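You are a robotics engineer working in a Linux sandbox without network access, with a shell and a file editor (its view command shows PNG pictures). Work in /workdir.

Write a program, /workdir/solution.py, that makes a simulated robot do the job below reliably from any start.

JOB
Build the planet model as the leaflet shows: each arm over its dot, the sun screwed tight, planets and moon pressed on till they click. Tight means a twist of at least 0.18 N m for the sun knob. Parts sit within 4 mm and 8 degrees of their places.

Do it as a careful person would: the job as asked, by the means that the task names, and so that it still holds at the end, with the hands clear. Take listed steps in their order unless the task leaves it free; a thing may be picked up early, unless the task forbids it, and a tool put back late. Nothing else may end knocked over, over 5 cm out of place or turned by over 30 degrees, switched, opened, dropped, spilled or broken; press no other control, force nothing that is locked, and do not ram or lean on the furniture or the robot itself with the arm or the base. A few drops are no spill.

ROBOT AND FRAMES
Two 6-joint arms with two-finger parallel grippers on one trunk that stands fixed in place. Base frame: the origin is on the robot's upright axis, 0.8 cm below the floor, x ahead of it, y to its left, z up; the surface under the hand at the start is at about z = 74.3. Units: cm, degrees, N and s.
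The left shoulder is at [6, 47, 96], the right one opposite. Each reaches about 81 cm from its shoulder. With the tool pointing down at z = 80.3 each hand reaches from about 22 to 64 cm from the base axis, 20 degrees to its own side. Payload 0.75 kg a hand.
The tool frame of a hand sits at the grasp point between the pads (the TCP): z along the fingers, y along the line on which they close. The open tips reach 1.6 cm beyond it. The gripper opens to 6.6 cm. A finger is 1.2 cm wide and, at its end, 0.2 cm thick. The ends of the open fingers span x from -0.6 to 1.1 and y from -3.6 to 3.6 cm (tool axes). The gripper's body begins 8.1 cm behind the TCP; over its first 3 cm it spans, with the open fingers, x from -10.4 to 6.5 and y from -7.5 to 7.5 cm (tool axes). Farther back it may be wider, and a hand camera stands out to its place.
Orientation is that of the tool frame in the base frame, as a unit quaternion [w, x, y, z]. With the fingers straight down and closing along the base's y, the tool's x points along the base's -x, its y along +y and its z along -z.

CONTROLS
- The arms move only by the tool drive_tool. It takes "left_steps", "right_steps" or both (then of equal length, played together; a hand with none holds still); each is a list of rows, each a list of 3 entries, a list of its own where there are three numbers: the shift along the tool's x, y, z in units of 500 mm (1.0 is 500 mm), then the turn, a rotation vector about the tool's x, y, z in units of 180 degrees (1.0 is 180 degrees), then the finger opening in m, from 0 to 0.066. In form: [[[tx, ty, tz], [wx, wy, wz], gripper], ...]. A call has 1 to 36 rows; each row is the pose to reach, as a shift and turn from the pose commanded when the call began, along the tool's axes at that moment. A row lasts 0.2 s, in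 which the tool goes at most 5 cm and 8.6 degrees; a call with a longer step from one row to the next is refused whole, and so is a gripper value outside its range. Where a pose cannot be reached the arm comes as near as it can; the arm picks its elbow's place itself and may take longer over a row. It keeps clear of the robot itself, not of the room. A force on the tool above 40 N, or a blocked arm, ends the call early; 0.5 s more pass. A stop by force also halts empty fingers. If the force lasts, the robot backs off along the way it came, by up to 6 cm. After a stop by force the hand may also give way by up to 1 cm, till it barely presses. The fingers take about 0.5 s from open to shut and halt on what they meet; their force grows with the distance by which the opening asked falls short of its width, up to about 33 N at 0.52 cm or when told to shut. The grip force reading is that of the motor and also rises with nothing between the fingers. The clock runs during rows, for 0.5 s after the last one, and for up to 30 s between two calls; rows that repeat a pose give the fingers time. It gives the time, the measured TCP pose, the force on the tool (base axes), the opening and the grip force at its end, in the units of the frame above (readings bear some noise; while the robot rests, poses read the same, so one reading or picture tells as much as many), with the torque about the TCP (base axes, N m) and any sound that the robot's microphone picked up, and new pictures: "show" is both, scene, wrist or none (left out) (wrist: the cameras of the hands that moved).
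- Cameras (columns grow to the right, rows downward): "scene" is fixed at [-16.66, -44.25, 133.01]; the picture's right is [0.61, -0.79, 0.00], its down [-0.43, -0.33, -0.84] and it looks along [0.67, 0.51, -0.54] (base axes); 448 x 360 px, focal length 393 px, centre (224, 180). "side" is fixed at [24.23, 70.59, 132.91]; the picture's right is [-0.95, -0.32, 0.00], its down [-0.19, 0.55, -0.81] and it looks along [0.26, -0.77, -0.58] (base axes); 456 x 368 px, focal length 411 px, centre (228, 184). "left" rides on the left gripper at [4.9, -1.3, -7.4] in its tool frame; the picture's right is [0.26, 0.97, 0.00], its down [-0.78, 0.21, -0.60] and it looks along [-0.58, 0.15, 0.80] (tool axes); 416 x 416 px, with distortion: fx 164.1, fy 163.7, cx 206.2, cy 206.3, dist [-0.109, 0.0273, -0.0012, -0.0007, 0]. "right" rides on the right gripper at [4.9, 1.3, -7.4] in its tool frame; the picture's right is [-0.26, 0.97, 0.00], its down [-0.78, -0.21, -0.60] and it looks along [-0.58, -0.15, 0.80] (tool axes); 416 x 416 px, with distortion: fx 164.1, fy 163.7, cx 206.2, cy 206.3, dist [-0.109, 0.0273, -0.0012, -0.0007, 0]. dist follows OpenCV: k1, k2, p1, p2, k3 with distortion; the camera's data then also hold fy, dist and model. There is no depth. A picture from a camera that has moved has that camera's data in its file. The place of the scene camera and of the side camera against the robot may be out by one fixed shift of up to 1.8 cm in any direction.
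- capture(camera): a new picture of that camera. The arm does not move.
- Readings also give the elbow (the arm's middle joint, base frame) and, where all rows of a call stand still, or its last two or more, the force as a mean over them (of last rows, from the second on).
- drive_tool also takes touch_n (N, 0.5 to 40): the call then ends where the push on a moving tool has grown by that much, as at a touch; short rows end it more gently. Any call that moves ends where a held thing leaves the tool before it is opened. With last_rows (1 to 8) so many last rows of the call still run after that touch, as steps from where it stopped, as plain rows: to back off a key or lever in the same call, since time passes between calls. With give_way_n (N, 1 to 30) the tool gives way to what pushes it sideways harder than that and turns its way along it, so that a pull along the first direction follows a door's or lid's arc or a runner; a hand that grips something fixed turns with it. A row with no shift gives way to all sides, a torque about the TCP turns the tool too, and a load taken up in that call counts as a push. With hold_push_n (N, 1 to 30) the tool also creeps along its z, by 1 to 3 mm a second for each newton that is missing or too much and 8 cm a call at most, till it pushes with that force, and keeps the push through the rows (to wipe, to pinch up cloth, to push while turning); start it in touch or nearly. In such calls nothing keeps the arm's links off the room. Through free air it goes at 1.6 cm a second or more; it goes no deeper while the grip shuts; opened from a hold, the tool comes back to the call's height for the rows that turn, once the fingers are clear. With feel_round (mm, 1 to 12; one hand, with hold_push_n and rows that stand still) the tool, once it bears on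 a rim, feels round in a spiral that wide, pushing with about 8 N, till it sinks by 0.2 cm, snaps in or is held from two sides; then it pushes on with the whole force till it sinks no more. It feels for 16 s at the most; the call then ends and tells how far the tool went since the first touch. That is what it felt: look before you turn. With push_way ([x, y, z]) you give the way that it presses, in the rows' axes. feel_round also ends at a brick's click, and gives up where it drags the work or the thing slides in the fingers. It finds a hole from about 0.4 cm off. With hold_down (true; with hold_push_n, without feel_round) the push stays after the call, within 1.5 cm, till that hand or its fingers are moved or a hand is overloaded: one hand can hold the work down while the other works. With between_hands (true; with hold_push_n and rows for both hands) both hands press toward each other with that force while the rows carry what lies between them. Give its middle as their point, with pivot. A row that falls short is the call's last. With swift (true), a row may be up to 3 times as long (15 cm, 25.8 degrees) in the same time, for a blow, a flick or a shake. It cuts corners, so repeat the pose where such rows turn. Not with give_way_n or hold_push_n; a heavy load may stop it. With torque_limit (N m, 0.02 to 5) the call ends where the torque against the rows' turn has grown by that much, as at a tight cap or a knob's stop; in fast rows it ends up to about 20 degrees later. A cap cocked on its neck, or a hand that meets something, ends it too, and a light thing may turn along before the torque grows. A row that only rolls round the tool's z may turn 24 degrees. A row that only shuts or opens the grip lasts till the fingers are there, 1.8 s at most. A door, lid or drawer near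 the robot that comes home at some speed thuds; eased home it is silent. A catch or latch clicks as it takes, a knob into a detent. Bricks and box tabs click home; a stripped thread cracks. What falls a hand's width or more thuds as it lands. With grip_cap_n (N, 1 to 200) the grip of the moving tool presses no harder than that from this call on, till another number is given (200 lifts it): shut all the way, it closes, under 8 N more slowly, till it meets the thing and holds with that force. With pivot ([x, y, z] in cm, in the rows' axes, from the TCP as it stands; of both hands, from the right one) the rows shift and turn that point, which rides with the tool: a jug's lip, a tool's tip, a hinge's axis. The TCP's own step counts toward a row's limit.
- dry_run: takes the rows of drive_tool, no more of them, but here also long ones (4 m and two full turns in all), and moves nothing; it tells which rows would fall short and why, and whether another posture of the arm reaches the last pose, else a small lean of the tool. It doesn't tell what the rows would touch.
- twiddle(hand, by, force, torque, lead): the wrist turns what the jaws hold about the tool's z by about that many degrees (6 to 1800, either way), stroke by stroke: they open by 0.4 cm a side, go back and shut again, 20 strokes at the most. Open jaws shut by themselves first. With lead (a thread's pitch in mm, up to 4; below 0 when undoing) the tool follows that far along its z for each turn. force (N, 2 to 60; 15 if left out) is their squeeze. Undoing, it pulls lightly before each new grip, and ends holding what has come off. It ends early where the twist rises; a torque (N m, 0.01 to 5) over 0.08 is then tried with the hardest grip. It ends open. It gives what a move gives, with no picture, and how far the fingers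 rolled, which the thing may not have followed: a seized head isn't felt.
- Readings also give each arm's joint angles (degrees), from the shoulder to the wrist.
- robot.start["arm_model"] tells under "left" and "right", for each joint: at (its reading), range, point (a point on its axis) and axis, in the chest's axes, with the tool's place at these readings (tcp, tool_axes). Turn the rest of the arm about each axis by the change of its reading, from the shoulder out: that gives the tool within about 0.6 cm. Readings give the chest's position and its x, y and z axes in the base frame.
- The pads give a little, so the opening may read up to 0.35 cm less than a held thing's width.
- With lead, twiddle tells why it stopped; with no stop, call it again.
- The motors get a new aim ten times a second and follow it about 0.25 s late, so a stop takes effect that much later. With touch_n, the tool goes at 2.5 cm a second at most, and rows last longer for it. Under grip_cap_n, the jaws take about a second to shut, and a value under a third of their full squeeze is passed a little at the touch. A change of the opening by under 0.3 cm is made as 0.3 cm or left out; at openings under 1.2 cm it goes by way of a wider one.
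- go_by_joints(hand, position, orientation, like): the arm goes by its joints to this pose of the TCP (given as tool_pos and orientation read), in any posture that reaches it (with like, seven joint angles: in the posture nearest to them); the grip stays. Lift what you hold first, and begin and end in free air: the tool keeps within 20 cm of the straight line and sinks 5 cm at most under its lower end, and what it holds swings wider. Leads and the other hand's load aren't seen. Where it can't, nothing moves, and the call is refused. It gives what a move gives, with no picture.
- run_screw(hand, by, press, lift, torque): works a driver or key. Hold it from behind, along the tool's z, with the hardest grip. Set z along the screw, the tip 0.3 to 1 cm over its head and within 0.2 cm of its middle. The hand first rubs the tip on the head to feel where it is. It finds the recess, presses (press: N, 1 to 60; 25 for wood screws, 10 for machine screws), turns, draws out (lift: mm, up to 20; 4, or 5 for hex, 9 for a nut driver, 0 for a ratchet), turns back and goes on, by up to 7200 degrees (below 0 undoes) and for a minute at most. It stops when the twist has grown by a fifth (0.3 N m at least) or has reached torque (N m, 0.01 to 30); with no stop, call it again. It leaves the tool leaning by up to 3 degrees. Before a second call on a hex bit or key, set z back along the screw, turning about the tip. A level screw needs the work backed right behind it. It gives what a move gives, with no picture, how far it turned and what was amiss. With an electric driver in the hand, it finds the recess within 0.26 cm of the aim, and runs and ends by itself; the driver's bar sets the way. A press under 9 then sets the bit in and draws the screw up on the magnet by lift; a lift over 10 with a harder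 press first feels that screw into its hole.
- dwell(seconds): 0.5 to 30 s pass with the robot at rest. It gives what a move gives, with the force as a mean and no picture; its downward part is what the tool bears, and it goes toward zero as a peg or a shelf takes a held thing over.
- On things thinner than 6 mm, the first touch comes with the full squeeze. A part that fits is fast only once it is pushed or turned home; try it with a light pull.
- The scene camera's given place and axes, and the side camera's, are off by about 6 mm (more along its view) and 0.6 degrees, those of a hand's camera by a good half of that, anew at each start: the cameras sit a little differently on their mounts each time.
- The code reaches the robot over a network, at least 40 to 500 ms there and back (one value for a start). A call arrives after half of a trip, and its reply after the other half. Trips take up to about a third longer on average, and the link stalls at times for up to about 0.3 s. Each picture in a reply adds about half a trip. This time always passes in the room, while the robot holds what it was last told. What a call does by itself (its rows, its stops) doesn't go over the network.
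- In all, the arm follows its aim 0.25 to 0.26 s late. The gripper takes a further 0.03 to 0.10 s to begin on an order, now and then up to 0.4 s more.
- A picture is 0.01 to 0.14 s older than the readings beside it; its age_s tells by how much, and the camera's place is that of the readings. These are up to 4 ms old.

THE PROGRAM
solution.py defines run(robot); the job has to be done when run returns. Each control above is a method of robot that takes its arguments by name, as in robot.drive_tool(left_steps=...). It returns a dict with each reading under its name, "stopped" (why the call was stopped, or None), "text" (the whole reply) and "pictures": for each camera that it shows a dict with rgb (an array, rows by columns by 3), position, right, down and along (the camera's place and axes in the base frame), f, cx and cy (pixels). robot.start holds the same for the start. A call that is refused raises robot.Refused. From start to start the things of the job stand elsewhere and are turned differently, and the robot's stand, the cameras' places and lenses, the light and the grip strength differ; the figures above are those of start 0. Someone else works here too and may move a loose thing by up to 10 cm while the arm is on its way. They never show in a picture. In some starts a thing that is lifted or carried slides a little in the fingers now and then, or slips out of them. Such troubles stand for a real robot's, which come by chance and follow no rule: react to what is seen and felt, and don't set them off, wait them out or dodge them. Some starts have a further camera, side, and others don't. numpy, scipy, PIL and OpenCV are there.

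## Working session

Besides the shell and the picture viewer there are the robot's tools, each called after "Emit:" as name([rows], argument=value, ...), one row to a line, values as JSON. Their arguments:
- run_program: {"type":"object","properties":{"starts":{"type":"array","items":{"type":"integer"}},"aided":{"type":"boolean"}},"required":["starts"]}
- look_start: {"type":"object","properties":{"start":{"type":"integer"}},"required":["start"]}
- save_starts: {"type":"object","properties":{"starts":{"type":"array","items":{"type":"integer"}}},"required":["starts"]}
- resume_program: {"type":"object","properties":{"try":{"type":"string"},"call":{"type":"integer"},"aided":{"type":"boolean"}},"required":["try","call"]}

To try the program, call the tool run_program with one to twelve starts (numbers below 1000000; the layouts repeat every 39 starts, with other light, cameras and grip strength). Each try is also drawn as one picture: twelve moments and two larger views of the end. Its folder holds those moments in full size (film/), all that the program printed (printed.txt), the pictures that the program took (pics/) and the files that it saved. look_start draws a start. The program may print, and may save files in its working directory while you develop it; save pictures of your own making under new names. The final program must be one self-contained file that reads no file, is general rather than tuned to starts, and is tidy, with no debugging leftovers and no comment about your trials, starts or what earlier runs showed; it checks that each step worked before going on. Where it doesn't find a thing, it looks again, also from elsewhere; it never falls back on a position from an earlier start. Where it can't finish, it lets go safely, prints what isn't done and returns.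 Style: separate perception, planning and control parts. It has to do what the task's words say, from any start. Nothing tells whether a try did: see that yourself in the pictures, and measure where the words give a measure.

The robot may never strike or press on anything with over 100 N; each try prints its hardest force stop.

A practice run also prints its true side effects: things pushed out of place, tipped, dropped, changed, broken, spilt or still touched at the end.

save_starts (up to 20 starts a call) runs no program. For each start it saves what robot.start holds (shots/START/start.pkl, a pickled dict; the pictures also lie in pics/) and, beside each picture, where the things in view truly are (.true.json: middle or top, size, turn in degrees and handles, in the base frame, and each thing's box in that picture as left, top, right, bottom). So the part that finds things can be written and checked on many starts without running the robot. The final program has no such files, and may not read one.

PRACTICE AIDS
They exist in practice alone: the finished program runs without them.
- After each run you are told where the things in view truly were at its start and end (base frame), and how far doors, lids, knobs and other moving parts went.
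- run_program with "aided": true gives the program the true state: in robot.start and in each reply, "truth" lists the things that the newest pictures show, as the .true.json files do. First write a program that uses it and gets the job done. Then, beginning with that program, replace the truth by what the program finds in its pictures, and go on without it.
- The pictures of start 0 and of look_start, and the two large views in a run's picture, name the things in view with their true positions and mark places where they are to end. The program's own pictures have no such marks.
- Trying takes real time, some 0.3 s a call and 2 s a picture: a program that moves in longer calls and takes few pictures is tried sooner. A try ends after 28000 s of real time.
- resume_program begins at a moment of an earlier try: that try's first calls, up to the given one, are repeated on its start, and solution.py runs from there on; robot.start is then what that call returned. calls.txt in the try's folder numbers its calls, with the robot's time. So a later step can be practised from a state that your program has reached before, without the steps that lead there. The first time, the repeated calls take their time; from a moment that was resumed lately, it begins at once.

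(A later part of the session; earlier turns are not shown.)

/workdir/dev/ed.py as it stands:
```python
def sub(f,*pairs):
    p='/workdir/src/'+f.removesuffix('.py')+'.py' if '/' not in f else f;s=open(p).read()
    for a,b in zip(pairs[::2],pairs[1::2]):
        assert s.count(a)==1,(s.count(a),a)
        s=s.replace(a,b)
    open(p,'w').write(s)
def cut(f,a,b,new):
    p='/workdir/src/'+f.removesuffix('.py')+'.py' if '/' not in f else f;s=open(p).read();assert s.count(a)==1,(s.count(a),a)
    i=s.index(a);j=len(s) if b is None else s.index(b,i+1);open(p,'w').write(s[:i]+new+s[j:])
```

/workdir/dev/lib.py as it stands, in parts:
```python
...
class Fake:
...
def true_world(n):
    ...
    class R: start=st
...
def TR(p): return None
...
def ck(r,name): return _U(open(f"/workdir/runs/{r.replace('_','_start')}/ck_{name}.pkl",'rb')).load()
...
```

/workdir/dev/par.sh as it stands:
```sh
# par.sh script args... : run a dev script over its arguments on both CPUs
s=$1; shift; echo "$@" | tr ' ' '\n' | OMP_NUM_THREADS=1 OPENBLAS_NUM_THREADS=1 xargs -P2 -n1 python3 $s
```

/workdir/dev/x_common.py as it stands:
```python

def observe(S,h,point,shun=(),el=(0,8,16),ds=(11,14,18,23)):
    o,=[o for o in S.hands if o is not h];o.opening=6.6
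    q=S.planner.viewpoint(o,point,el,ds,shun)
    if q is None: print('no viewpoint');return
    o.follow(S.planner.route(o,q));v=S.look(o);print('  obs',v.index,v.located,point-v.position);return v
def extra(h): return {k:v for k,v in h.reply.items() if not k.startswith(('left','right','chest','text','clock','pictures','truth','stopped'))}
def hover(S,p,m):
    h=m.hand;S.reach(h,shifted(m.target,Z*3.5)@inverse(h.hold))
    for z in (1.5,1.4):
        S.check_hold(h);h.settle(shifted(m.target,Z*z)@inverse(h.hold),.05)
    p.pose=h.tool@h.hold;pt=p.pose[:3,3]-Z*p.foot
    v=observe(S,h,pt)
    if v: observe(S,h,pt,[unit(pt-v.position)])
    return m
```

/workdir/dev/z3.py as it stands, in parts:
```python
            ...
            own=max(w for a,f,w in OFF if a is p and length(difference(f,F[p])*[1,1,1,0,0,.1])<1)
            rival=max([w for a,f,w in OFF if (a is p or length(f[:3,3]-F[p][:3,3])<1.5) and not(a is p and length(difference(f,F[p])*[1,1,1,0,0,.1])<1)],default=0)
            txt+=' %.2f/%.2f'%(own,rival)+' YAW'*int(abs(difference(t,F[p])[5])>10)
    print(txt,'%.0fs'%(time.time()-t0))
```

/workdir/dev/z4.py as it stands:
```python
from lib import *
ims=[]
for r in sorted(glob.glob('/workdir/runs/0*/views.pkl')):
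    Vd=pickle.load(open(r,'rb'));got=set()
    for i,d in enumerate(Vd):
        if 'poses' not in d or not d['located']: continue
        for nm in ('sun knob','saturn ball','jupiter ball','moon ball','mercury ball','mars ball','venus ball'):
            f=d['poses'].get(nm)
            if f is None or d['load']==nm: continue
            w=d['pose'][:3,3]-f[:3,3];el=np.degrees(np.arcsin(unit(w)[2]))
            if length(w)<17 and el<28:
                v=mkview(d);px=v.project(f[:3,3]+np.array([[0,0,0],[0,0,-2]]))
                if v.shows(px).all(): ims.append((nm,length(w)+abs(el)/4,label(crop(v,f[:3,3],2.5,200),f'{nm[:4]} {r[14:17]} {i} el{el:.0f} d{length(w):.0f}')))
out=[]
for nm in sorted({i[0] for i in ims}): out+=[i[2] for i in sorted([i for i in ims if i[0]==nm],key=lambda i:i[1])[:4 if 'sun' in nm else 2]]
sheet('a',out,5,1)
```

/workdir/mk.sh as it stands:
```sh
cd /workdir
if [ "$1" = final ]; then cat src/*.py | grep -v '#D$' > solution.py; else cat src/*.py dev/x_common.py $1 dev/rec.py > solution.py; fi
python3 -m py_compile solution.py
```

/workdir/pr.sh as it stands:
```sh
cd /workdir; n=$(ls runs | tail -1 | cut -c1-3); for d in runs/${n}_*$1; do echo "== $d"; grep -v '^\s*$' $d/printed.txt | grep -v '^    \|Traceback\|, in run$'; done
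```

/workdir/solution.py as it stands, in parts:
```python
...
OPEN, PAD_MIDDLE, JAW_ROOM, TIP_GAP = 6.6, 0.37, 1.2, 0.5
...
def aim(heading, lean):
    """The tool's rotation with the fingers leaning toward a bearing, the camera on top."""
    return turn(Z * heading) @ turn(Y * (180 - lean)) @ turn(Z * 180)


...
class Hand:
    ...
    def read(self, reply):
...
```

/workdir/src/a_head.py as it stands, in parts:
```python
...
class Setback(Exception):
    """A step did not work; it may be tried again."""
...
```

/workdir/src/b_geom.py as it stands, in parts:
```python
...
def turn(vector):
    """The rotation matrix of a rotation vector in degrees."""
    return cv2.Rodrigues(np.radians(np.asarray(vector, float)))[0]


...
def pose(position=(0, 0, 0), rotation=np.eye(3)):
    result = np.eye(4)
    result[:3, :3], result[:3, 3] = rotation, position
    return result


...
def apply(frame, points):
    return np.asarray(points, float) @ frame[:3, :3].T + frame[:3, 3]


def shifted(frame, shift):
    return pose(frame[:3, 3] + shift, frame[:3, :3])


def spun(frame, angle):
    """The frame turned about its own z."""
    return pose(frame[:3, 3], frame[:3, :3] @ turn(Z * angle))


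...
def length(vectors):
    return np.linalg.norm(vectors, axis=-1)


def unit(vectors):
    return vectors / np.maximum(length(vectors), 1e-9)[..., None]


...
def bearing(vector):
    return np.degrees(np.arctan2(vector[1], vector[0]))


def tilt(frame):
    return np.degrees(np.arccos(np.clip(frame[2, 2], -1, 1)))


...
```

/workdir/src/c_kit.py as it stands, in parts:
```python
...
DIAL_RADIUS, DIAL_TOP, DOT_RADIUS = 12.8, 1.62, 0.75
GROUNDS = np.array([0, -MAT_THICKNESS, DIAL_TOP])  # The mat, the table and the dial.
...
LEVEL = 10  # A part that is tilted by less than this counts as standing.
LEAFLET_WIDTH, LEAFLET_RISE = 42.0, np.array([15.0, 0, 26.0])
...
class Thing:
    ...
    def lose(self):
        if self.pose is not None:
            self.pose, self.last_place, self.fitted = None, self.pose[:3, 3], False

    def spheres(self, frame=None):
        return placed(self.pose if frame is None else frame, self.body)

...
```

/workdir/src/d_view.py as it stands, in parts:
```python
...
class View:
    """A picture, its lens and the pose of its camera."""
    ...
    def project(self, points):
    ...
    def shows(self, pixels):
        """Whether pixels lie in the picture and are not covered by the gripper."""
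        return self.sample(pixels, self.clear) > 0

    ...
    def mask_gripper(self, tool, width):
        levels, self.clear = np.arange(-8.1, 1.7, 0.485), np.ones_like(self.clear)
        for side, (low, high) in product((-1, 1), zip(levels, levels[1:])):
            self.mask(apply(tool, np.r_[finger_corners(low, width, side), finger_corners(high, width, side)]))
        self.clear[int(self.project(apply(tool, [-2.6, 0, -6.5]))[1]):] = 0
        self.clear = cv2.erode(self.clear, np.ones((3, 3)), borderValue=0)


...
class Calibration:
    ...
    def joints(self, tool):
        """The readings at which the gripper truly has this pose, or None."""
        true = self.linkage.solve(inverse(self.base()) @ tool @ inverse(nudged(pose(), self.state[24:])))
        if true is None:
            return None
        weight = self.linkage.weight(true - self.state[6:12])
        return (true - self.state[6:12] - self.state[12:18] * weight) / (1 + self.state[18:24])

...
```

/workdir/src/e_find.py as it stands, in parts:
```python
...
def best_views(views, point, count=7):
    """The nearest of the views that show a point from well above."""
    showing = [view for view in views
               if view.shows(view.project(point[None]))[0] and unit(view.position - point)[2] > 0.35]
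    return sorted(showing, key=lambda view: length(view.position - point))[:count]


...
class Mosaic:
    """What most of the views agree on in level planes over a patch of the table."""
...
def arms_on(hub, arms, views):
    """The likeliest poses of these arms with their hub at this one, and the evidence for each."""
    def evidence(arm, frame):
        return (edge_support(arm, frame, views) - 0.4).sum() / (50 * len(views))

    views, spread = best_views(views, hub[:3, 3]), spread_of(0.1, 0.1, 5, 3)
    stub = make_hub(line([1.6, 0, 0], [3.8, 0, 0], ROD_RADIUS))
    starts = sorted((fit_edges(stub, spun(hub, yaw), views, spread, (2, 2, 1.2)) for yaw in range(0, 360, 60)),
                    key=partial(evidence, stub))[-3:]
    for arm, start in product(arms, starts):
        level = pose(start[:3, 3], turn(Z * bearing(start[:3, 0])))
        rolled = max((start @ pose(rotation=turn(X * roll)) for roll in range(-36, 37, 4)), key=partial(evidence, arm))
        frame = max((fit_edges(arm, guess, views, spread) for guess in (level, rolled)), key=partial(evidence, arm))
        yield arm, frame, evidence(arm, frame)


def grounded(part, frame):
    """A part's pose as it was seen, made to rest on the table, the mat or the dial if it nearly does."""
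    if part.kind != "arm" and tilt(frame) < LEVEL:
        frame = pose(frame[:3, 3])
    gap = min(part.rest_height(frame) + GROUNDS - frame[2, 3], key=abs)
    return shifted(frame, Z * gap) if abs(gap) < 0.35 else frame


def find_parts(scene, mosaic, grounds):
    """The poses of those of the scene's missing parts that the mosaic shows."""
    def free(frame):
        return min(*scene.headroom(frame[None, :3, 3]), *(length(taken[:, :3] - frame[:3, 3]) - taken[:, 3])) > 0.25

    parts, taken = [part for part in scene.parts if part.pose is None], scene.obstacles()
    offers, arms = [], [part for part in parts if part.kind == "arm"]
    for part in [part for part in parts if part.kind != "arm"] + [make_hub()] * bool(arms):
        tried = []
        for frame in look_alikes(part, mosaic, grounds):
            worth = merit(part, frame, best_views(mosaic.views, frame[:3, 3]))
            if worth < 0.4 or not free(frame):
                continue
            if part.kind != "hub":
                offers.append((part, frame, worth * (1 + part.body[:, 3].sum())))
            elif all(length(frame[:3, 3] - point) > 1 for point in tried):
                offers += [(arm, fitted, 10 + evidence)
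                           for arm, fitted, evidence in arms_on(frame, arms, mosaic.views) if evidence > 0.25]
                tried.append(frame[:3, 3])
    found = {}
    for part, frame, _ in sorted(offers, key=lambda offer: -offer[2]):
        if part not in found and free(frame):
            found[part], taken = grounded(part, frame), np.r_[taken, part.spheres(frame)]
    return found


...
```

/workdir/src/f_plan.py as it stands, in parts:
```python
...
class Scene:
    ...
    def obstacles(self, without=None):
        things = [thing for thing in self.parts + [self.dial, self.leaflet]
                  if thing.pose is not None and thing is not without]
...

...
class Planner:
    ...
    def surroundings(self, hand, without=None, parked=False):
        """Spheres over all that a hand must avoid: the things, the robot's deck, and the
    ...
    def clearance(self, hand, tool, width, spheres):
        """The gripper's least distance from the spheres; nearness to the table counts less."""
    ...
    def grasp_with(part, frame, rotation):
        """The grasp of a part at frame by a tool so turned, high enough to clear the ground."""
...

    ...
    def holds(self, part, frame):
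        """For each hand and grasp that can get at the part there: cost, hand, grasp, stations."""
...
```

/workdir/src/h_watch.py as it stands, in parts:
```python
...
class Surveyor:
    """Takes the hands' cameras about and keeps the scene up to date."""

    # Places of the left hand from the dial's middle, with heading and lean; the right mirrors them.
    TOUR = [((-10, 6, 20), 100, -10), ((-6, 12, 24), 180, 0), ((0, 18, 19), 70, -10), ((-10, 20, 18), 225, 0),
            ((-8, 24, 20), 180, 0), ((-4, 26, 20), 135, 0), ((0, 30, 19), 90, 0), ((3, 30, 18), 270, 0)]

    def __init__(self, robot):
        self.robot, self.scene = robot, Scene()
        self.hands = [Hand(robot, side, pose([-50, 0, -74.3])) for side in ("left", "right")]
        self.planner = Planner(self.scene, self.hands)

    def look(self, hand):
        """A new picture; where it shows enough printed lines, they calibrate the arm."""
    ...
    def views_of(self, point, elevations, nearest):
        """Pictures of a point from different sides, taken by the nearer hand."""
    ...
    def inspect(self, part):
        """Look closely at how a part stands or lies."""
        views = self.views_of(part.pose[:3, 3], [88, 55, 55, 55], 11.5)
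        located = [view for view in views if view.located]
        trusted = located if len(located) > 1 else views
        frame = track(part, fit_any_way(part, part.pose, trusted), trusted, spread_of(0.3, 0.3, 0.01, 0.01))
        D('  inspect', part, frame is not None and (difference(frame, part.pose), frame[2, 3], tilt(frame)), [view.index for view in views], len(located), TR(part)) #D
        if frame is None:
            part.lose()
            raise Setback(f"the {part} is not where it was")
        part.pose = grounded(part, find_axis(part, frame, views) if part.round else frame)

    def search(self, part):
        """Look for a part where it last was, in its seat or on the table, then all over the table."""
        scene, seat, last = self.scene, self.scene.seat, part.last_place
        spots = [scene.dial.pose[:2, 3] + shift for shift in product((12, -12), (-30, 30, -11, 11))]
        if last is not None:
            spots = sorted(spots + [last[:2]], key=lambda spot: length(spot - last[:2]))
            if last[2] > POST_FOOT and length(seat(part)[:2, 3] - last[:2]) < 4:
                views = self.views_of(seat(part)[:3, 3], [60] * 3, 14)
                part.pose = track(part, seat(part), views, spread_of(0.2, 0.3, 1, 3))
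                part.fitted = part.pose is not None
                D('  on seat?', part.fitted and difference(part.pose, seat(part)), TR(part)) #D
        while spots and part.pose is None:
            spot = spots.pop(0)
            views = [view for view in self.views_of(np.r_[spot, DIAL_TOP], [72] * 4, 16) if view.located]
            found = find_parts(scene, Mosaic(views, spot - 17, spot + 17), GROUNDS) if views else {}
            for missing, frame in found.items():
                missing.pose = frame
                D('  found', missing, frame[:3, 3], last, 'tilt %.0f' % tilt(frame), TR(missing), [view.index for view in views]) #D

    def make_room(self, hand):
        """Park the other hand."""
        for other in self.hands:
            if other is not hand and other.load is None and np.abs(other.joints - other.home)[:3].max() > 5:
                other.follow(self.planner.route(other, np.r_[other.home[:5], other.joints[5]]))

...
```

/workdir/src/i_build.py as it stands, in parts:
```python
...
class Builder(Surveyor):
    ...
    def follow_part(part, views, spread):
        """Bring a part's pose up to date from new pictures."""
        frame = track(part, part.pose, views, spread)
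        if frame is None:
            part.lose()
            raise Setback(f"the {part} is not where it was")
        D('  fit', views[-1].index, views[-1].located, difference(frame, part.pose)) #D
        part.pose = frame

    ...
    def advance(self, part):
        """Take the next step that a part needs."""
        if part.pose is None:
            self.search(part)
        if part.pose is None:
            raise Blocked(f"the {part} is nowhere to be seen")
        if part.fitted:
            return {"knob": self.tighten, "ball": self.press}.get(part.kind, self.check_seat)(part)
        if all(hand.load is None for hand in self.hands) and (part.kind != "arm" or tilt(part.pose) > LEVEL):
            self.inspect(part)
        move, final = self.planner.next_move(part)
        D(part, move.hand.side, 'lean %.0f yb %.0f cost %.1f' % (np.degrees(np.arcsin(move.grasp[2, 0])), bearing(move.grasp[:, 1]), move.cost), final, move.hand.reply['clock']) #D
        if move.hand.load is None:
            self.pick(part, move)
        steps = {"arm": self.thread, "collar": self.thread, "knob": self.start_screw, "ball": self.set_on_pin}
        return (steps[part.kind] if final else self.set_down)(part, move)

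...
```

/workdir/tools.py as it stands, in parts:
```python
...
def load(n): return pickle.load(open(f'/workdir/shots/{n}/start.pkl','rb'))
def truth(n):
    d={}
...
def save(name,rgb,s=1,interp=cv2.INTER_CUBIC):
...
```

```bash
cd /workdir/dev && sed -i 's/if (a is p or length(f\[:3,3\]-F\[p\]\[:3,3\])<1.5)/if (length(f[:3,3]-F[p][:3,3])<1.5 or (a is p and min(length(f[:3,3]-g[:3,3]) for b,g in F.items() if b.kind=="arm")>1.5))/' z3.py && sh par.sh z3.py 029_7 029_0 029_11 029_12 029_14 029_16 029_18 029_28 029_30 029_35 2>&1 | tail -12; cd ..; sh pr.sh >/dev/null; grep -v "checkpoint\|^  \(down\|hold\|at\|closed\)" runs/029_start16/printed.txt | grep -n -i "collar" | cut -c1-250 | head -30
```

```text
029_0 1.78/1.38 1.75/1.13 1.50/0.97 1.53/1.01 1.15/0.77 0.72/0.45 36s
029_7 1.71/1.22 1.69/1.12 0.73/0.70 1.51/0.99 0.96/0.64 0.70/0.83 39s
029_11 1.64/1.22 1.57/0.97 1.35/1.05 1.17/0.96 0.90/0.66 0.65/0.42 31s
029_12 1.49/1.11 1.48/0.99 1.48/0.94 1.33/0.72 1.02/0.65 0.75/0.40 32s
029_14 1.80/1.33 1.52/1.07 1.39/0.84 1.50/1.00 1.00/0.79 0.65/0.68 33s
029_16 1.78/1.34 1.57/1.15 1.38/0.84 1.31/0.99 0.80/0.61 0.74/0.40 MISS(spacer collar) 38s
029_18 1.65/1.26 1.62/1.16 1.51/1.07 1.60/1.02 0.87/0.59 0.82/0.92 34s
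029_28 1.75/1.35 1.56/1.09 1.20/0.92 1.46/0.87 0.96/0.69 0.73/0.40 35s
029_30 1.77/1.35 1.42/1.14 1.46/0.87 1.23/0.79 0.95/0.61 0.86/0.60 11.7(mercury ball) 39s
029_35 1.77/1.32 1.64/1.20 1.44/0.80 1.60/1.08 1.03/0.85 0.89/0.49 35s
1:  found spacer collar [27.17 -0.84 -0.15] None tilt 48 ([30.8, 10.5, 75.1], 72.0, 31, [73.8, 76.4]) [24, 25, 26, 27]
54:  inspect spacer collar False [] 0 ([30.7, 10.5, 75.1], 73.0, 30, [73.8, 76.4])
55:Setback: the spacer collar is not where it was
56:  found spacer collar [  1.66 -13.08   1.17] [27.17 -0.84 -0.15] tilt 34 ([30.7, 10.5, 75.1], 73.0, 30, [73.8, 76.4]) [98, 99, 100, 101]
57:  inspect spacer collar False [102, 103, 104, 105] 4 ([30.7, 10.5, 75.1], 73.0, 30, [73.8, 76.4])
58:Setback: the spacer collar is not where it was
59:  found spacer collar [  0.04 -10.16   2.22] [  1.66 -13.08   1.17] tilt 0 ([30.7, 10.5, 75.1], 73.0, 30, [73.8, 76.4]) [106, 107, 108, 109]
60:  inspect spacer collar False [110, 111, 112, 113] 4 ([30.7, 10.5, 75.1], 73.0, 30, [73.8, 76.4])
61:Setback: the spacer collar is not where it was
62:  found spacer collar [ -0.41 -10.12   2.13] [  0.04 -10.16   2.22] tilt 14 ([30.7, 10.5, 75.1], 73.0, 30, [73.8, 76.4]) [114, 115, 116, 117]
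63:  inspect spacer collar False [118, 119, 120, 121] 4 ([30.7, 10.5, 75.1], 73.0, 30, [73.8, 76.4])
64:Setback: the spacer collar is not where it was
65:  found spacer collar [-8.07  2.34  2.09] [ -0.41 -10.12   2.13] tilt 34 ([30.7, 10.5, 75.1], 73.0, 30, [73.8, 76.4]) [122, 123, 124, 125]
66:  inspect spacer collar False [126, 127, 128, 129] 4 ([30.7, 10.5, 75.1], 73.0, 30, [73.8, 76.4])
67:Setback: the spacer collar is not where it was
68:  found spacer collar [-19.68  11.03   0.35] [-8.07  2.34  2.09] tilt 32 ([30.7, 10.5, 75.1], 73.0, 30, [73.8, 76.4]) [130, 131, 132, 133]
69:  inspect spacer collar (array([ 0.  ,  0.01, -0.1 ,  3.92,  0.77, -4.67]), np.float64(0.2505728926385988), np.float64(31.484393869833017)) [134, 135, 136, 137] 4 ([30.7, 10.5, 75.1], 73.0, 30, [73.8, 76.4])
70:spacer collar left lean 30 yb -90 cost 0.9 False 888.4
75:  inspect spacer collar (array([  0.01,  -0.02,  -0.04,   1.15,   1.93, -13.27]), np.float64(0.5618340691219897), np.float64(2.335669925521028)) [145, 146, 147, 148] 4 ([39.0, 15.4, 75.4], 127.0, 0, [74.8, 76.0])
76:spacer collar left lean 35 yb -90 cost 1.8 True 947.3
```

```bash
cd /workdir/dev && cat z3.py | sed 's/^    print(txt,/    for a,f,w in sorted(OFF,key=lambda o:-o[2]):\n        if w>.55 and (a.name in("mercury","mars") or length(f[:3,3]-F[sc.parts[2]][:3,3])<1.5): print(a,f[:3,3],"%.0f %.0f %.2f"%(bearing(f[:3,0]),tilt(f),w))\n    for p in sc.parts[:6]: print(p,F[p][:3,3],round(bearing(F[p][:3,0])),T[str(p)]["tilt"],len(best_views(V,F[p][:3,3])))\n    p=sc.parts[2];save("a",np.hstack([crop(v,apply(F[p],[4,0,2]),7,340,[outl(p,F[p],v)]) for v in best_views(V,F[p][:3,3])[:4]]))\n    print(txt,/' > z4.py; python z4.py 029_7
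```

```text
mars arm [-17.26  33.06   0.61] -89 8 1.15
mars arm [-19.55 -18.11   0.58] -69 10 1.12
mars arm [-11.15 -15.5    0.63] -90 3 0.95
mercury arm [-19.55 -18.12   0.57] -68 9 0.79
mercury arm [-11.2  -15.47   0.6 ] -89 4 0.73
mars arm [-18.95  14.24   0.57] -113 1 0.73
mercury arm [ 11.76 -11.79   0.57] -100 3 0.70
jupiter arm [-18.94  14.23   0.57] -114 1 0.70
saturn arm [-18.94  14.23   0.57] -114 1 0.69
mercury arm [-17.31  33.09   0.58] -88 12 0.69
earth arm [-18.95  14.24   0.58] -113 1 0.65
mercury arm [-1.39 32.79  0.52] -90 10 0.64
mars arm [ 11.78 -11.85   0.57] 79 7 0.63
venus arm [-18.96  14.24   0.57] -113 0 0.58
saturn arm [-17.19  33.03   0.67] -90 1 7
jupiter arm [-19.46 -18.09   0.66] -70 1 7
mars arm [-18.95  14.24   0.67] -113 0 6
earth arm [-11.17 -15.5    0.68] -90 1 7
venus arm [-1.49 32.73  0.67] -90 0 7
mercury arm [ 11.76 -11.79   0.71] -100 0 7
029_7 1.71/1.22 1.69/1.12 0.73/0.70 1.51/0.99 0.96/0.64 0.70/0.83 38s
```

View /workdir/tmp/a.png

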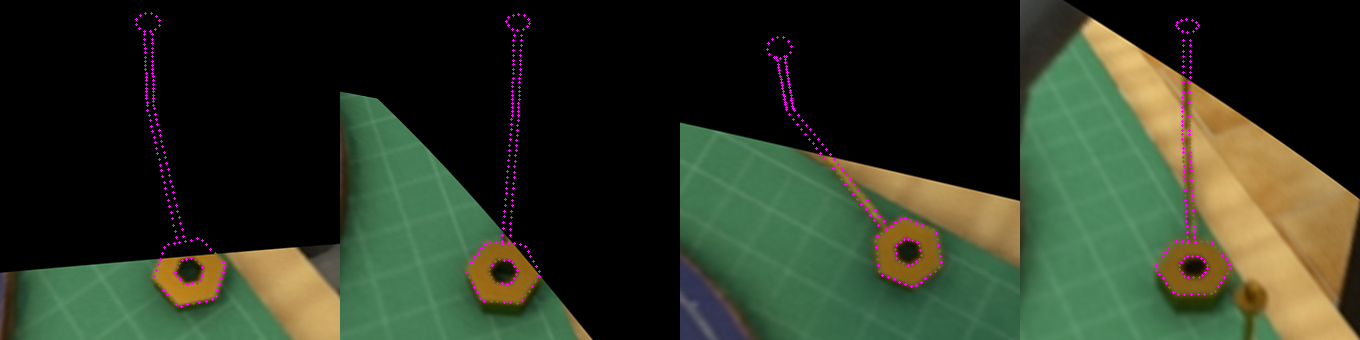

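```bash
cd /workdir/dev && cat > z5.py <<'E'
from lib import *
def cover(TOUR):
    out=[];dj=0
    for n in range(39):
        try: sc,H,pl=true_world(n)
        except Exception as e: continue
        V=[];st=load(n)
        for h in H:
            last=h.home
            for place,heading,lean in TOUR:
                tool=pose(sc.dial.pose[:3,3]+np.multiply(place,[1,h.sign,1]),aim(heading*h.sign,lean))
                while (q:=h.calibration.joints(tool)) is None or q[2]<30: tool=shifted(tool,[-1,h.sign,0])
                v=View(st['pictures'][h.side]);v.pose=tool@h.mount;v.mask_gripper(tool,6.6);V.append(v)
                if n==0 and h.side=='left': print('   ',place,heading,np.round(q))
                dj=max(dj,abs(q[5]))
        for p in sc.parts:
            if p.pose is None: continue
            pts=[p.pose[:3,3]]+[p.spheres()[-1,:3]]*(p.kind=='arm')
            B=best_views(V,pts[0]);steep=sum(unit(v.position-pts[0])[2]>.5 for v in B)
            out.append((steep,sum(v.shows(v.project(pts[-1][None]))[0] for v in B),n,str(p),np.round(pts[-1][:2]+[50,0]).tolist()))
    print('max roll',dj,'steep',np.bincount([o[0] for o in out]),'tip',np.bincount([o[1] for o in out]))
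    print(sorted(out,key=lambda o:min(o[:2]))[:5])
T=Surveyor.TOUR
if len(sys.argv)<2: cover(T)
for a in sys.argv[1:]: cover(eval(a))
E
python z5.py T "T[:1]+[((-14,10,20),50,0)]+T[1:]" "[((-18,16,20),80,0)]+T" "[((-20,10,22),130,0)]+T" 2>&1 | sed 's/np.int64//g' | cut -c1-330
```

```text
    (-10, 6, 20) 100 [-54.  31.  66.  -5.  74.  27.]
    (-6, 12, 24) 180 [-48.  33.  55.  -0.  92. -48.]
    (0, 18, 19) 70 [-35.  32.  67. -10.  79.  77.]
    (-10, 20, 18) 225 [-45.  17.  93.  -0.  71. -90.]
    (-8, 24, 20) 180 [-39.  13.  93.  -0.  73. -39.]
    (-4, 26, 20) 135 [-33.  17.  88.   0.  75.  12.]
    (0, 30, 19) 90 [-26.  20.  85.   0.  75.  64.]
    (3, 30, 18) 270 [ -25.   26.   78.   -0.   76. -115.]
max roll 121.02065401040427 steep [  0   0   0   1  24  66 114 380] tip [  2   3   3   7  29  71 108 362]
[((7), (0), 9, 'saturn arm', [28.0, 18.0]), ((7), (0), 38, 'saturn arm', [27.0, 2.0]), ((7), (1), 6, 'jupiter arm', [31.0, 3.0]), ((7), (1), 7, 'mars arm', [28.0, 7.0]), ((7), (1), 22, 'jupiter arm', [29.0, -6.0])]
    (-10, 6, 20) 100 [-54.  31.  66.  -5.  74.  27.]
    (-14, 10, 20) 50 [-57.  26.  75.   0.  80.  73.]
    (-6, 12, 24) 180 [-48.  33.  55.  -0.  92. -48.]
    (0, 18, 19) 70 [-35.  32.  67. -10.  79.  77.]
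    (-10, 20, 18) 225 [-45.  17.  93.  -0.  71. -90.]
    (-8, 24, 20) 180 [-39.  13.  93.  -0.  73. -39.]
    (-4, 26, 20) 135 [-33.  17.  88.   0.  75.  12.]
    (0, 30, 19) 90 [-26.  20.  85.   0.  75.  64.]
    (3, 30, 18) 270 [ -25.   26.   78.   -0.   76. -115.]
max roll 121.02065401040427 steep [  0   0   0   0  13  55  77 440] tip [  0   2   2  15  34  73  70 389]
[((7), (1), 9, 'saturn arm', [28.0, 18.0]), ((7), (1), 38, 'saturn arm', [27.0, 2.0]), ((7), (2), 22, 'jupiter arm', [29.0, -6.0]), ((7), (2), 31, 'jupiter arm', [28.0, -31.0]), ((7), (3), 5, 'jupiter arm', [33.0, -26.0])]
    (-18, 16, 20) 80 [-57.  12.  96.   0.  72.  43.]
    (-10, 6, 20) 100 [-54.  31.  66.  -5.  74.  27.]
    (-6, 12, 24) 180 [-48.  33.  55.  -0.  92. -48.]
    (0, 18, 19) 70 [-35.  32.  67. -10.  79.  77.]
    (-10, 20, 18) 225 [-45.  17.  93.  -0.  71. -90.]
    (-8, 24, 20) 180 [-39.  13.  93.  -0.  73. -39.]
    (-4, 26, 20) 135 [-33.  17.  88.   0.  75.  12.]
    (0, 30, 19) 90 [-26.  20.  85.   0.  75.  64.]
    (3, 30, 18) 270 [ -25.   26.   78.   -0.   76. -115.]
max roll 121.02065401040427 steep [  0   0   0   0  14  52  77 442] tip [  0   2   2  15  35  65  80 386]
[((7), (1), 9, 'saturn arm', [28.0, 18.0]), ((7), (1), 38, 'saturn arm', [27.0, 2.0]), ((7), (2), 22, 'jupiter arm', [29.0, -6.0]), ((7), (2), 31, 'jupiter arm', [28.0, -31.0]), ((7), (3), 5, 'jupiter arm', [33.0, -26.0])]
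    (-20, 10, 22) 130 [-63.  19.  81.  -0.  80. -13.]
    (-10, 6, 20) 100 [-54.  31.  66.  -5.  74.  27.]
    (-6, 12, 24) 180 [-48.  33.  55.  -0.  92. -48.]
    (0, 18, 19) 70 [-35.  32.  67. -10.  79.  77.]
    (-10, 20, 18) 225 [-45.  17.  93.  -0.  71. -90.]
    (-8, 24, 20) 180 [-39.  13.  93.  -0.  73. -39.]
    (-4, 26, 20) 135 [-33.  17.  88.   0.  75.  12.]
    (0, 30, 19) 90 [-26.  20.  85.   0.  75.  64.]
    (3, 30, 18) 270 [ -25.   26.   78.   -0.   76. -115.]
max roll 121.02065401040427 steep [  0   0   0   0   2  23  73 487] tip [  0   2   5  11  17  68  91 391]
[((7), (1), 9, 'saturn arm', [28.0, 18.0]), ((7), (1), 38, 'saturn arm', [27.0, 2.0]), ((7), (2), 6, 'jupiter arm', [31.0, 3.0]), ((7), (2), 7, 'mars arm', [28.0, 7.0]), ((7), (2), 18, 'venus arm', [30.0, -0.0])]
```

```bash
cd /workdir/dev && sed -i "s/if n==0 and h.side=='left'/if 0/; s/B=best_views(V,pts\[0\]);/B=best_views(V,pts[0]+UP*Z*(p.kind=='arm'),CNT if p.kind=='arm' else 7);/; s/^for a in sys.argv\[1:\]: cover(eval(a))/for a in sys.argv[1:]:\n  for UP,CNT in ((0,7),(6,7),(6,9)): print(a,UP,CNT);cover(eval(a))/" z5.py; python z5.py "[((-19,28,22),200,0),((-18,20,22),80,0),((-20,10,24),130,0)]+T" "[((-20,24,24),100,0),((-20,10,24),130,0)]+T"  2>&1 | sed 's/np.int64//g' | cut -c1-250
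```

```text
[((-19,28,22),200,0),((-18,20,22),80,0),((-20,10,24),130,0)]+T 0 7
max roll 121.02065401040427 steep [  0   0   0   0   0   1  14 570] tip [  0   0   4   6  17  59  99 400]
[((7), (2), 9, 'saturn arm', [28.0, 18.0]), ((7), (2), 18, 'venus arm', [30.0, -0.0]), ((7), (2), 31, 'jupiter arm', [28.0, -31.0]), ((7), (2), 38, 'saturn arm', [27.0, 2.0]), ((7), (3), 6, 'jupiter arm', [31.0, 3.0])]
[((-19,28,22),200,0),((-18,20,22),80,0),((-20,10,24),130,0)]+T 6 7
max roll 121.02065401040427 steep [  0   0   0   0   0   1  17 567] tip [  0   0   3   2  18  74  74 414]
[((7), (2), 9, 'saturn arm', [28.0, 18.0]), ((7), (2), 31, 'jupiter arm', [28.0, -31.0]), ((7), (2), 38, 'saturn arm', [27.0, 2.0]), ((7), (3), 16, 'jupiter arm', [35.0, -33.0]), ((7), (3), 30, 'jupiter arm', [32.0, -28.0])]
[((-19,28,22),200,0),((-18,20,22),80,0),((-20,10,24),130,0)]+T 6 9
max roll 121.02065401040427 steep [  0   0   0   0   0   1  17 340  17 210] tip [  0   0   1   2   4   9  18 426  78  47]
[((9), (2), 38, 'saturn arm', [27.0, 2.0]), ((9), (3), 9, 'saturn arm', [28.0, 18.0]), ((9), (3), 31, 'jupiter arm', [28.0, -31.0]), ((8), (4), 7, 'mars arm', [28.0, 7.0]), ((9), (4), 13, 'saturn arm', [49.0, 15.0])]
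[((-20,24,24),100,0),((-20,10,24),130,0)]+T 0 7
max roll 121.02065401040427 steep [  0   0   0   0   0   1  20 564] tip [  0   1   4   8  18  63  85 406]
[((7), (1), 9, 'saturn arm', [28.0, 18.0]), ((7), (2), 6, 'jupiter arm', [31.0, 3.0]), ((7), (2), 18, 'venus arm', [30.0, -0.0]), ((7), (2), 31, 'jupiter arm', [28.0, -31.0]), ((7), (2), 38, 'saturn arm', [27.0, 2.0])]
[((-20,24,24),100,0),((-20,10,24),130,0)]+T 6 7
max roll 121.02065401040427 steep [  0   0   0   0   0   3  21 561] tip [  0   1   2   6  16  64  85 411]
[((7), (1), 9, 'saturn arm', [28.0, 18.0]), ((7), (2), 31, 'jupiter arm', [28.0, -31.0]), ((7), (2), 38, 'saturn arm', [27.0, 2.0]), ((7), (3), 6, 'jupiter arm', [31.0, 3.0]), ((7), (3), 11, 'earth arm', [33.0, 16.0])]
[((-20,24,24),100,0),((-20,10,24),130,0)]+T 6 9
max roll 121.02065401040427 steep [  0   0   0   0   0   3  20 341  60 161] tip [  0   0   1   1   8   9  19 410  78  59]
[((9), (2), 9, 'saturn arm', [28.0, 18.0]), ((8), (3), 38, 'saturn arm', [27.0, 2.0]), ((5), (4), 4, 'jupiter arm', [27.0, -18.0]), ((9), (4), 6, 'jupiter arm', [31.0, 3.0]), ((7), (4), 7, 'mars arm', [28.0, 7.0])]
```

```bash
cd /workdir/dev && cat > /tmp/e.py <<'E'
from ed import *
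sub('h_watch','''((3, 30, 18), 270, 0)]''','''((3, 30, 18), 270, 0),
            ((-19, 28, 22), 200, 0), ((-20, 10, 24), 130, 0), ((-18, 20, 22), 80, 0)]''',
'"""Look closely at how a part stands or lies."""','"""Look closely at how a part stands or lies; it is lost if it is not there."""',
'''            part.lose()
            raise Setback(f"the {part} is not where it was")
        part.pose = grounded(''','''            part.lose()
        else:
            part.pose = grounded(''')
cut('h_watch','        while spots and part.pose is None:','    def make_room','''        mirages = []
        while spots and part.pose is None:
            spot = spots.pop(0)
            views = [view for view in self.views_of(np.r_[spot, DIAL_TOP], [72] * 4, 16) if view.located]
            mosaic = Mosaic(views, spot - 17, spot + 17)
            while views and (found := find_parts(scene, mosaic, GROUNDS, mirages)):
                for missing, frame in found.items():
                    missing.pose = frame
                    D('  found', missing, frame[:3, 3], last, 'tilt %.0f' % tilt(frame), TR(missing), [view.index for view in views]) #D
                    self.inspect(missing)
                    if missing.pose is None:
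                        mirages.append([*frame[:3, 3], 1])

''')
sub('e_find','views, spread = best_views(views, hub[:3, 3]),','views, spread = best_views(views, hub[:3, 3] + 6 * Z, 9) or views,',
'''def find_parts(scene, mosaic, grounds):
    """The poses of those of the scene's missing parts that the mosaic shows."""''','''def find_parts(scene, mosaic, grounds, ruled_out=()):
    """The poses of those of the scene's missing parts that the mosaic shows outside the spheres ruled out."""''',
'if part.pose is None], scene.obstacles()','if part.pose is None], np.array([*scene.obstacles(), *ruled_out])')
sub('i_build','''        if part.pose is None:
            self.search(part)
        if part.pose is None:
            raise Blocked''','''        loose = part.pose is not None and not part.fitted and all(hand.load is None for hand in self.hands)
        if loose and (part.kind != "arm" or tilt(part.pose) > LEVEL):
            self.inspect(part)
        if part.pose is None:
            self.search(part)
        if part.pose is None:
            raise Blocked''','''        if all(hand.load is None for hand in self.hands) and (part.kind != "arm" or tilt(part.pose) > LEVEL):
            self.inspect(part)
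''','')
E
PYTHONPATH=. python /tmp/e.py; cat u9.py; cat > z6.py <<'E'
from lib import *
for n in map(int,sys.argv[1:]):
  sc,H,pl=true_world(n);print(n,sc.dial.pose[:3,3]+[50,0,0],bearing(sc.dial.pose[:3,0]),H[0].calibration.stand[2,3])
  for p in sc.parts:
    if str(p)=='mercury ball': break
    p.pose=sc.seat(p)
  seat=sc.seat(p);R=[]
  for h in H:
    sp=pl.surroundings(h,p,parked=True)
    for hd,lean in product(range(0,360,5),range(-60,75,3)):
        t=seat@pl.grasp_with(p,seat,aim(hd,lean));q=h.calibration.joints(shifted(t,4*Z));q0=h.calibration.joints(t)
        if q0 is None: continue
        R.append((min(pl.clearance(h,shifted(t,Z*z),w,sp) for z in (0,.6,1.5) for w in (1.6,2.8)),min(pl.clearance(h,t,w,sp) for w in (1.6,2.1)),h.side,hd,lean,round(q0[2]),q is not None and round(q[2])))
  for lo,hi in ((0,18),(18,22),(22,26),(26,30),(30,90)):
    print(lo,hi,[(round(r[0],2),round(r[1],2),*r[2:]) for r in sorted([r for r in R if lo<=r[5]<hi],key=lambda r:-r[1])[:3]])
print(H[0].linkage.crook,H[0].linkage.limits)
E
python z6.py 15 | sed 's/np.float64//g'
```

```text
from lib import *
for n in map(int,sys.argv[1:]):
    sc,H,pl=true_world(n);txt='%2d'%n;t0=time.time()
    c=sc.dial.pose[:3,3];sc.mat=np.array([c+[-19,-33,-.8],c+[14,33,0]])
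    for p in sc.parts:
        if p.pose is not None: p.pose[2,3]=p.foot
    for p in sc.parts:
        txt+=' '
        for k in range(4):
            if p.pose is None: break
            try: m,fin=pl.next_move(p)
            except Blocked as e: txt+='[%s%s]'%(str(e)[3],'S'*('in its' in str(e)));break
            txt+='%s%.0f%s'%(m.hand.side[0],np.degrees(np.arcsin(m.grasp[2,0])),'c'*int(p.kind=='arm' and abs(wrap(bearing(m.grasp[:,1])-90,60))<5))
            if fin: break
            txt+='>' if m.target[2,3]-p.foot<1 else '^';p.pose=m.target
        p.pose=sc.seat(p);p.fitted=True
        if p.kind=='ball':
            try: h,t=pl.touch(p);txt+='/%s%.0f'%(h.side[0],abs(np.degrees(np.arcsin(t[2,0]))))
            except Blocked: txt+='/[T]'
    print(txt,'%.0fs'%(time.time()-t0))
15 [54.5 -0.1  0. ] 101.0 -74.7
0 18 [((-0.31), (-0.04), 'right', 95, 57, 14, False), ((-0.78), (-0.45), 'right', 80, 36, 14, False), ((-0.82), (-0.52), 'right', 75, 33, 12, False)]
18 22 [((-0.76), (-0.44), 'right', 260, -39, 21, False), ((-0.53), (-0.53), 'right', 275, -60, 18, False), ((-0.68), (-0.68), 'left', 155, -36, 19, False)]
22 26 [((-0.29), (-0.01), 'right', 95, 60, 22, 13), ((-0.49), (-0.2), 'right', 90, 48, 22, False), ((-0.54), (-0.23), 'right', 270, -51, 25, False)]
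26 30 [((-0.26), (0.02), 'right', 95, 66, 28, 26), ((-0.28), (0.0), 'right', 95, 63, 26, 22), ((-0.47), (-0.18), 'right', 90, 51, 29, 22)]
30 90 [((-0.25), (0.05), 'right', 95, 72, 31, 31), ((-0.26), (0.03), 'right', 95, 69, 30, 29), ((-0.31), (-0.01), 'right', 90, 72, 44, 44)]
11.218040459197017 [[-175.  175.]
 [-104.   70.]
 [   2.  178.]
 [-175.  175.]
 [-105.  126.]
 [-175.  175.]]
```

```bash
cd /workdir/dev && cat > z6.py <<'E'
from lib import *
print([(n,truth(n)['star dial']['centre'][:2],truth(n)['star dial']['yaw']) for n in range(39) if abs(truth(n)['star dial']['yaw']+90)>25])
print(sorted([(truth(n)['star dial']['centre'][0],n) for n in range(39)])[-8:])
sc,H,pl=true_world(15);d0=sc.dial.pose
for p in sc.parts:
    s=p.spheres();k=(length(s[:,:2]-d0[:2,3])-s[:,3]).argmin();print(p,'gap %.1f at %.0f'%(length(s[k,:2]-d0[:2,3])-s[k,3]-12.8,bearing(s[k,:2]-d0[:2,3])),end='; ')
p=sc.parts[9];print(p)
for dx,dy,yaw in [(-2,0,0),(-3,0,0),(-4,0,0),(-3,3,0),(-3,-3,0),(-2,-2,0),(0,-4,0),(0,0,-10),(0,0,-20)]:
    sc.dial.pose=spun(shifted(d0,[dx,dy,0]),yaw)
    for q in sc.parts[:9]: q.pose=sc.seat(q)
    pl.thorough=True;R=[(round(c+min(s[0] for s in st),1),h.side,round(np.degrees(np.arcsin(g[2,0])))) for c,h,g,st in pl.holds(p,sc.seat(p))]
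    print(dx,dy,yaw,sorted(R)[:3])
E
python z6.py | sed 's/np.float64//g'
```

```text
[(10, [51.4, 5.3], 2.0), (15, [54.5, -0.1], 101.0), (24, [48.6, 3.6], -174.0), (31, [50.6, 1.9], 179.0)]
[(51.5, 2), (52.0, 25), (53.8, 21), (54.3, 3), (54.3, 32), (54.4, 1), (54.5, 15), (55.5, 28)]
saturn arm gap 12.6 at 140; jupiter arm gap 11.5 at -129; mars arm gap 11.3 at 125; earth arm gap 7.8 at -117; venus arm gap 15.6 at 87; mercury arm gap 13.3 at -56; spacer collar gap 6.1 at 83; sun knob gap 5.4 at -101; venus ball gap 24.2 at 120; mercury ball gap 6.9 at 170; mars ball gap 5.2 at 94; moon ball gap 19.7 at -104; earth ball gap 11.3 at -83; saturn ball gap 19.3 at 105; jupiter ball gap 16.1 at -87; mercury ball
-2 0 0 []
-3 0 0 []
-4 0 0 []
-3 3 0 []
-3 -3 0 []
-2 -2 0 []
0 -4 0 []
0 0 -10 []
0 0 -20 []
```

```bash
cd /workdir/dev && cat > z6.py <<'E'
from lib import *
sc,H,pl=true_world(15);p=sc.parts[9]
for q in sc.parts[:9]: q.pose=sc.seat(q)
seat=sc.seat(p);sp=sc.obstacles(p);h=H[0];print(h.linkage.tool,h.linkage.upper,h.linkage.fore,h.linkage.shoulder)
for depth,room in ((.9,1.2),(1.3,.6)):
  p.depth=depth;print(depth,room)
  for hd in (-49,-39,-29,-19,-9,1,11,21):
    s='%4d '%hd
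    for lean in (0,10,15,20,25,30,35):
        best=None
        for R in (aim(hd,lean),aim(hd+180,-lean)):
            t=seat@pl.grasp_with(p,seat,R);c=min(pl.clearance(h,t,w,sp) for w in (1.6,1.6+room));best=c if best is None else max(best,c)
        s+='%5.2f/%2s/%2s '%(best,*[('--' if (q:=k.calibration.joints(t)) is None else round(q[2])) for k in H])
    print(s)
E
python z6.py
```

```text
19.97677151093239 30.585364146924917 30.000993316888692 [ 6. 47. 96.]
0.9 1.2
 -49  0.24/--/-- -0.04/--/-- -0.25/--/-- -0.45/--/-- -0.64/--/-- -0.88/--/-- -1.16/25/-- 
 -39  0.49/--/--  0.20/--/-- -0.00/--/-- -0.20/--/-- -0.44/--/-- -0.72/--/-- -0.99/26/-- 
 -29  0.49/--/--  0.39/--/--  0.19/--/-- -0.00/--/-- -0.26/--/-- -0.52/--/-- -0.78/18/-- 
 -19  0.49/--/--  0.49/--/--  0.44/--/--  0.26/--/--  0.05/--/-- -0.18/--/-- -0.39/--/-- 
  -9  0.49/--/--  0.39/--/--  0.19/--/-- -0.00/--/-- -0.26/--/-- -0.52/--/-- -0.78/--/-- 
   1  0.49/--/--  0.20/--/-- -0.00/--/-- -0.20/--/-- -0.44/--/-- -0.72/--/-- -0.99/--/-- 
  11  0.24/--/-- -0.04/--/-- -0.25/--/-- -0.45/--/-- -0.64/--/-- -0.88/--/-- -1.16/--/25 
  21 -0.12/--/-- -0.40/--/-- -0.56/--/-- -0.77/--/-- -0.97/--/-- -1.16/--/-- -1.35/--/36 
1.3 0.6
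 -49  0.33/--/--  0.02/--/-- -0.15/--/-- -0.34/--/-- -0.58/--/-- -0.82/--/-- -1.04/27/-- 
 -39  0.56/--/--  0.28/--/--  0.12/--/-- -0.12/--/-- -0.36/--/-- -0.59/--/-- -0.85/28/-- 
 -29  0.56/--/--  0.47/--/--  0.29/--/--  0.05/--/-- -0.18/--/-- -0.39/--/-- -0.68/22/-- 
 -19  0.56/--/--  0.56/--/--  0.53/--/--  0.31/--/--  0.11/--/-- -0.09/--/-- -0.32/--/-- 
  -9  0.56/--/--  0.47/--/--  0.29/--/--  0.05/--/-- -0.18/--/-- -0.39/--/-- -0.68/--/-- 
   1  0.56/--/--  0.28/--/--  0.12/--/-- -0.12/--/-- -0.36/--/-- -0.59/--/-- -0.85/--/-- 
  11  0.33/--/--  0.02/--/-- -0.15/--/-- -0.34/--/-- -0.58/--/-- -0.82/--/-- -1.04/--/27 
  21 -0.03/--/-- -0.32/--/-- -0.49/--/-- -0.66/--/-- -0.84/--/-- -1.09/--/13 -1.33/--/38 
```

```bash
cd /workdir/dev && cat > z7.py <<'E'
from lib import *
V=views('029_start0');S=ck('029_0','saturnarm');L=S.scene.leaflet.pose
c=apply(L,LEAFLET_RISE*.5)
def score(v):
    P=apply(L,[LEAFLET_RISE*a+Y*b for a in(.1,.9) for b in(-18,18)]);px=v.project(P)
    return v.shows(px).all()*length(px[0]-px[3])*length(px[1]-px[2])
v=max(V,key=score)
g=np.stack(np.meshgrid(np.linspace(21,-21,900),np.linspace(1,0,640)),-1)
P=apply(L,g[...,:1]*Y+g[...,1:]*LEAFLET_RISE)
save('a',cv2.remap(v.rgb,v.project(P).astype(np.float32),None,cv2.INTER_CUBIC).clip(0,255).astype(np.uint8))
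E
python z7.py
```

```text
(no output)
```

View /workdir/tmp/a.png

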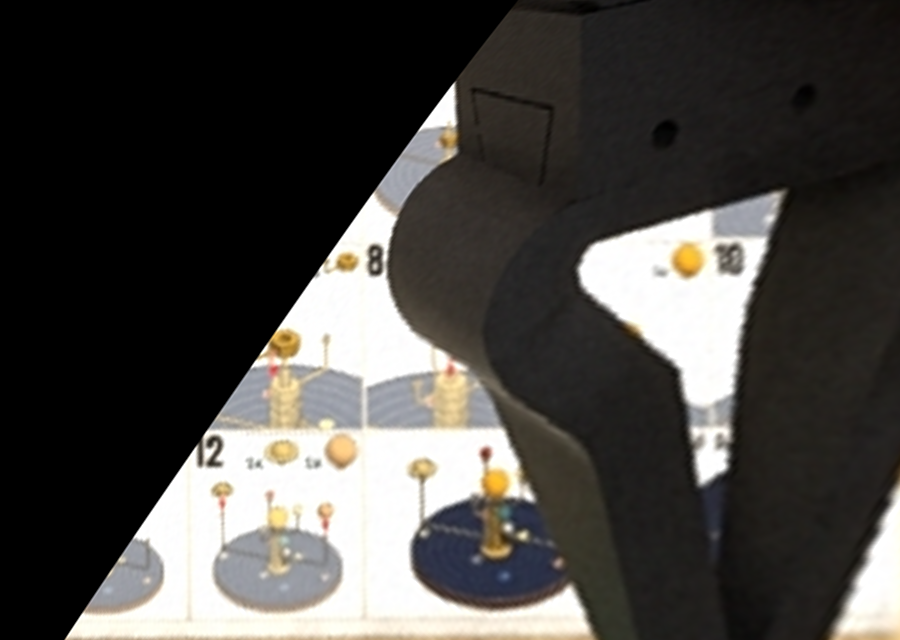

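```bash
cd /workdir/dev && cat > z6.py <<'E'
from lib import *
sc,H,pl=true_world(15);p=sc.parts[9]
for q in sc.parts[:9]: q.pose=sc.seat(q)
seat=sc.seat(p);sp=sc.obstacles(p)
for dx in (0,):
 for cant in (10,15,20,25,30,40):
    R=[]
    for h,hd,lean,s in product(H,range(-90,270,5),range(-60,61,4),(1,-1)):
        rot=turn(Z*hd)@turn(X*cant*s)@aim(0,lean);t=pose(seat[:3,3]-rot@[PAD_MIDDLE,0,1.1],rot);q=h.calibration.joints(t)
        if q is None or q[2]<26: continue
        q2=h.calibration.joints(shifted(t,2*Z))
        R.append((round(min(pl.clearance(h,t,w,sp) for w in (1.6,2.2)),2),h.side,hd,lean,round(q[2]),q2 is not None and round(q2[2])))
    print(cant,sorted(R)[::-1][:4])
E
python z6.py | sed 's/np.float64//g'
```

```text
10 [((0.11), 'right', 100, 60, 26, 25), ((0.06), 'right', 85, 60, 38, 38), ((0.04), 'right', 265, -56, 29, 27), ((0.04), 'right', 85, 56, 33, 31)]
15 [((0.14), 'right', 100, 60, 35, 35), ((0.13), 'right', 85, 60, 32, 31), ((0.1), 'right', 100, 56, 36, 35), ((0.06), 'right', 260, -60, 41, 40)]
20 [((0.17), 'right', -75, -60, 30, 29), ((0.16), 'right', 105, 60, 28, 27), ((0.16), 'right', 100, 60, 42, 41), ((0.14), 'right', 105, 56, 31, 30)]
25 [((0.22), 'right', 170, -16, 27, 20), ((0.22), 'right', 165, -16, 28, 22), ((0.22), 'right', 160, -16, 28, 21), ((0.22), 'right', 155, -16, 26, 19)]
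30 [((0.17), 'right', 185, -16, 30, 25), ((0.17), 'right', 180, -16, 35, 31), ((0.17), 'right', 175, -12, 28, 22), ((0.17), 'right', 175, -16, 38, 35)]
40 [((0.07), 'right', 175, -4, 29, 25), ((0.07), 'right', 170, -4, 37, 34), ((0.07), 'right', 165, 0, 35, 32), ((0.07), 'right', 165, -4, 43, 41)]
```

```bash
cd /workdir && sh mk.sh dev/x_0.py && python -c "import ast;ast.parse(open('solution.py').read())" && (python -m pyflakes solution.py 2>/dev/null | head); df -h /workdir | tail -1
```

```text
/dev/vda        252G   13G   70G  15% /
```

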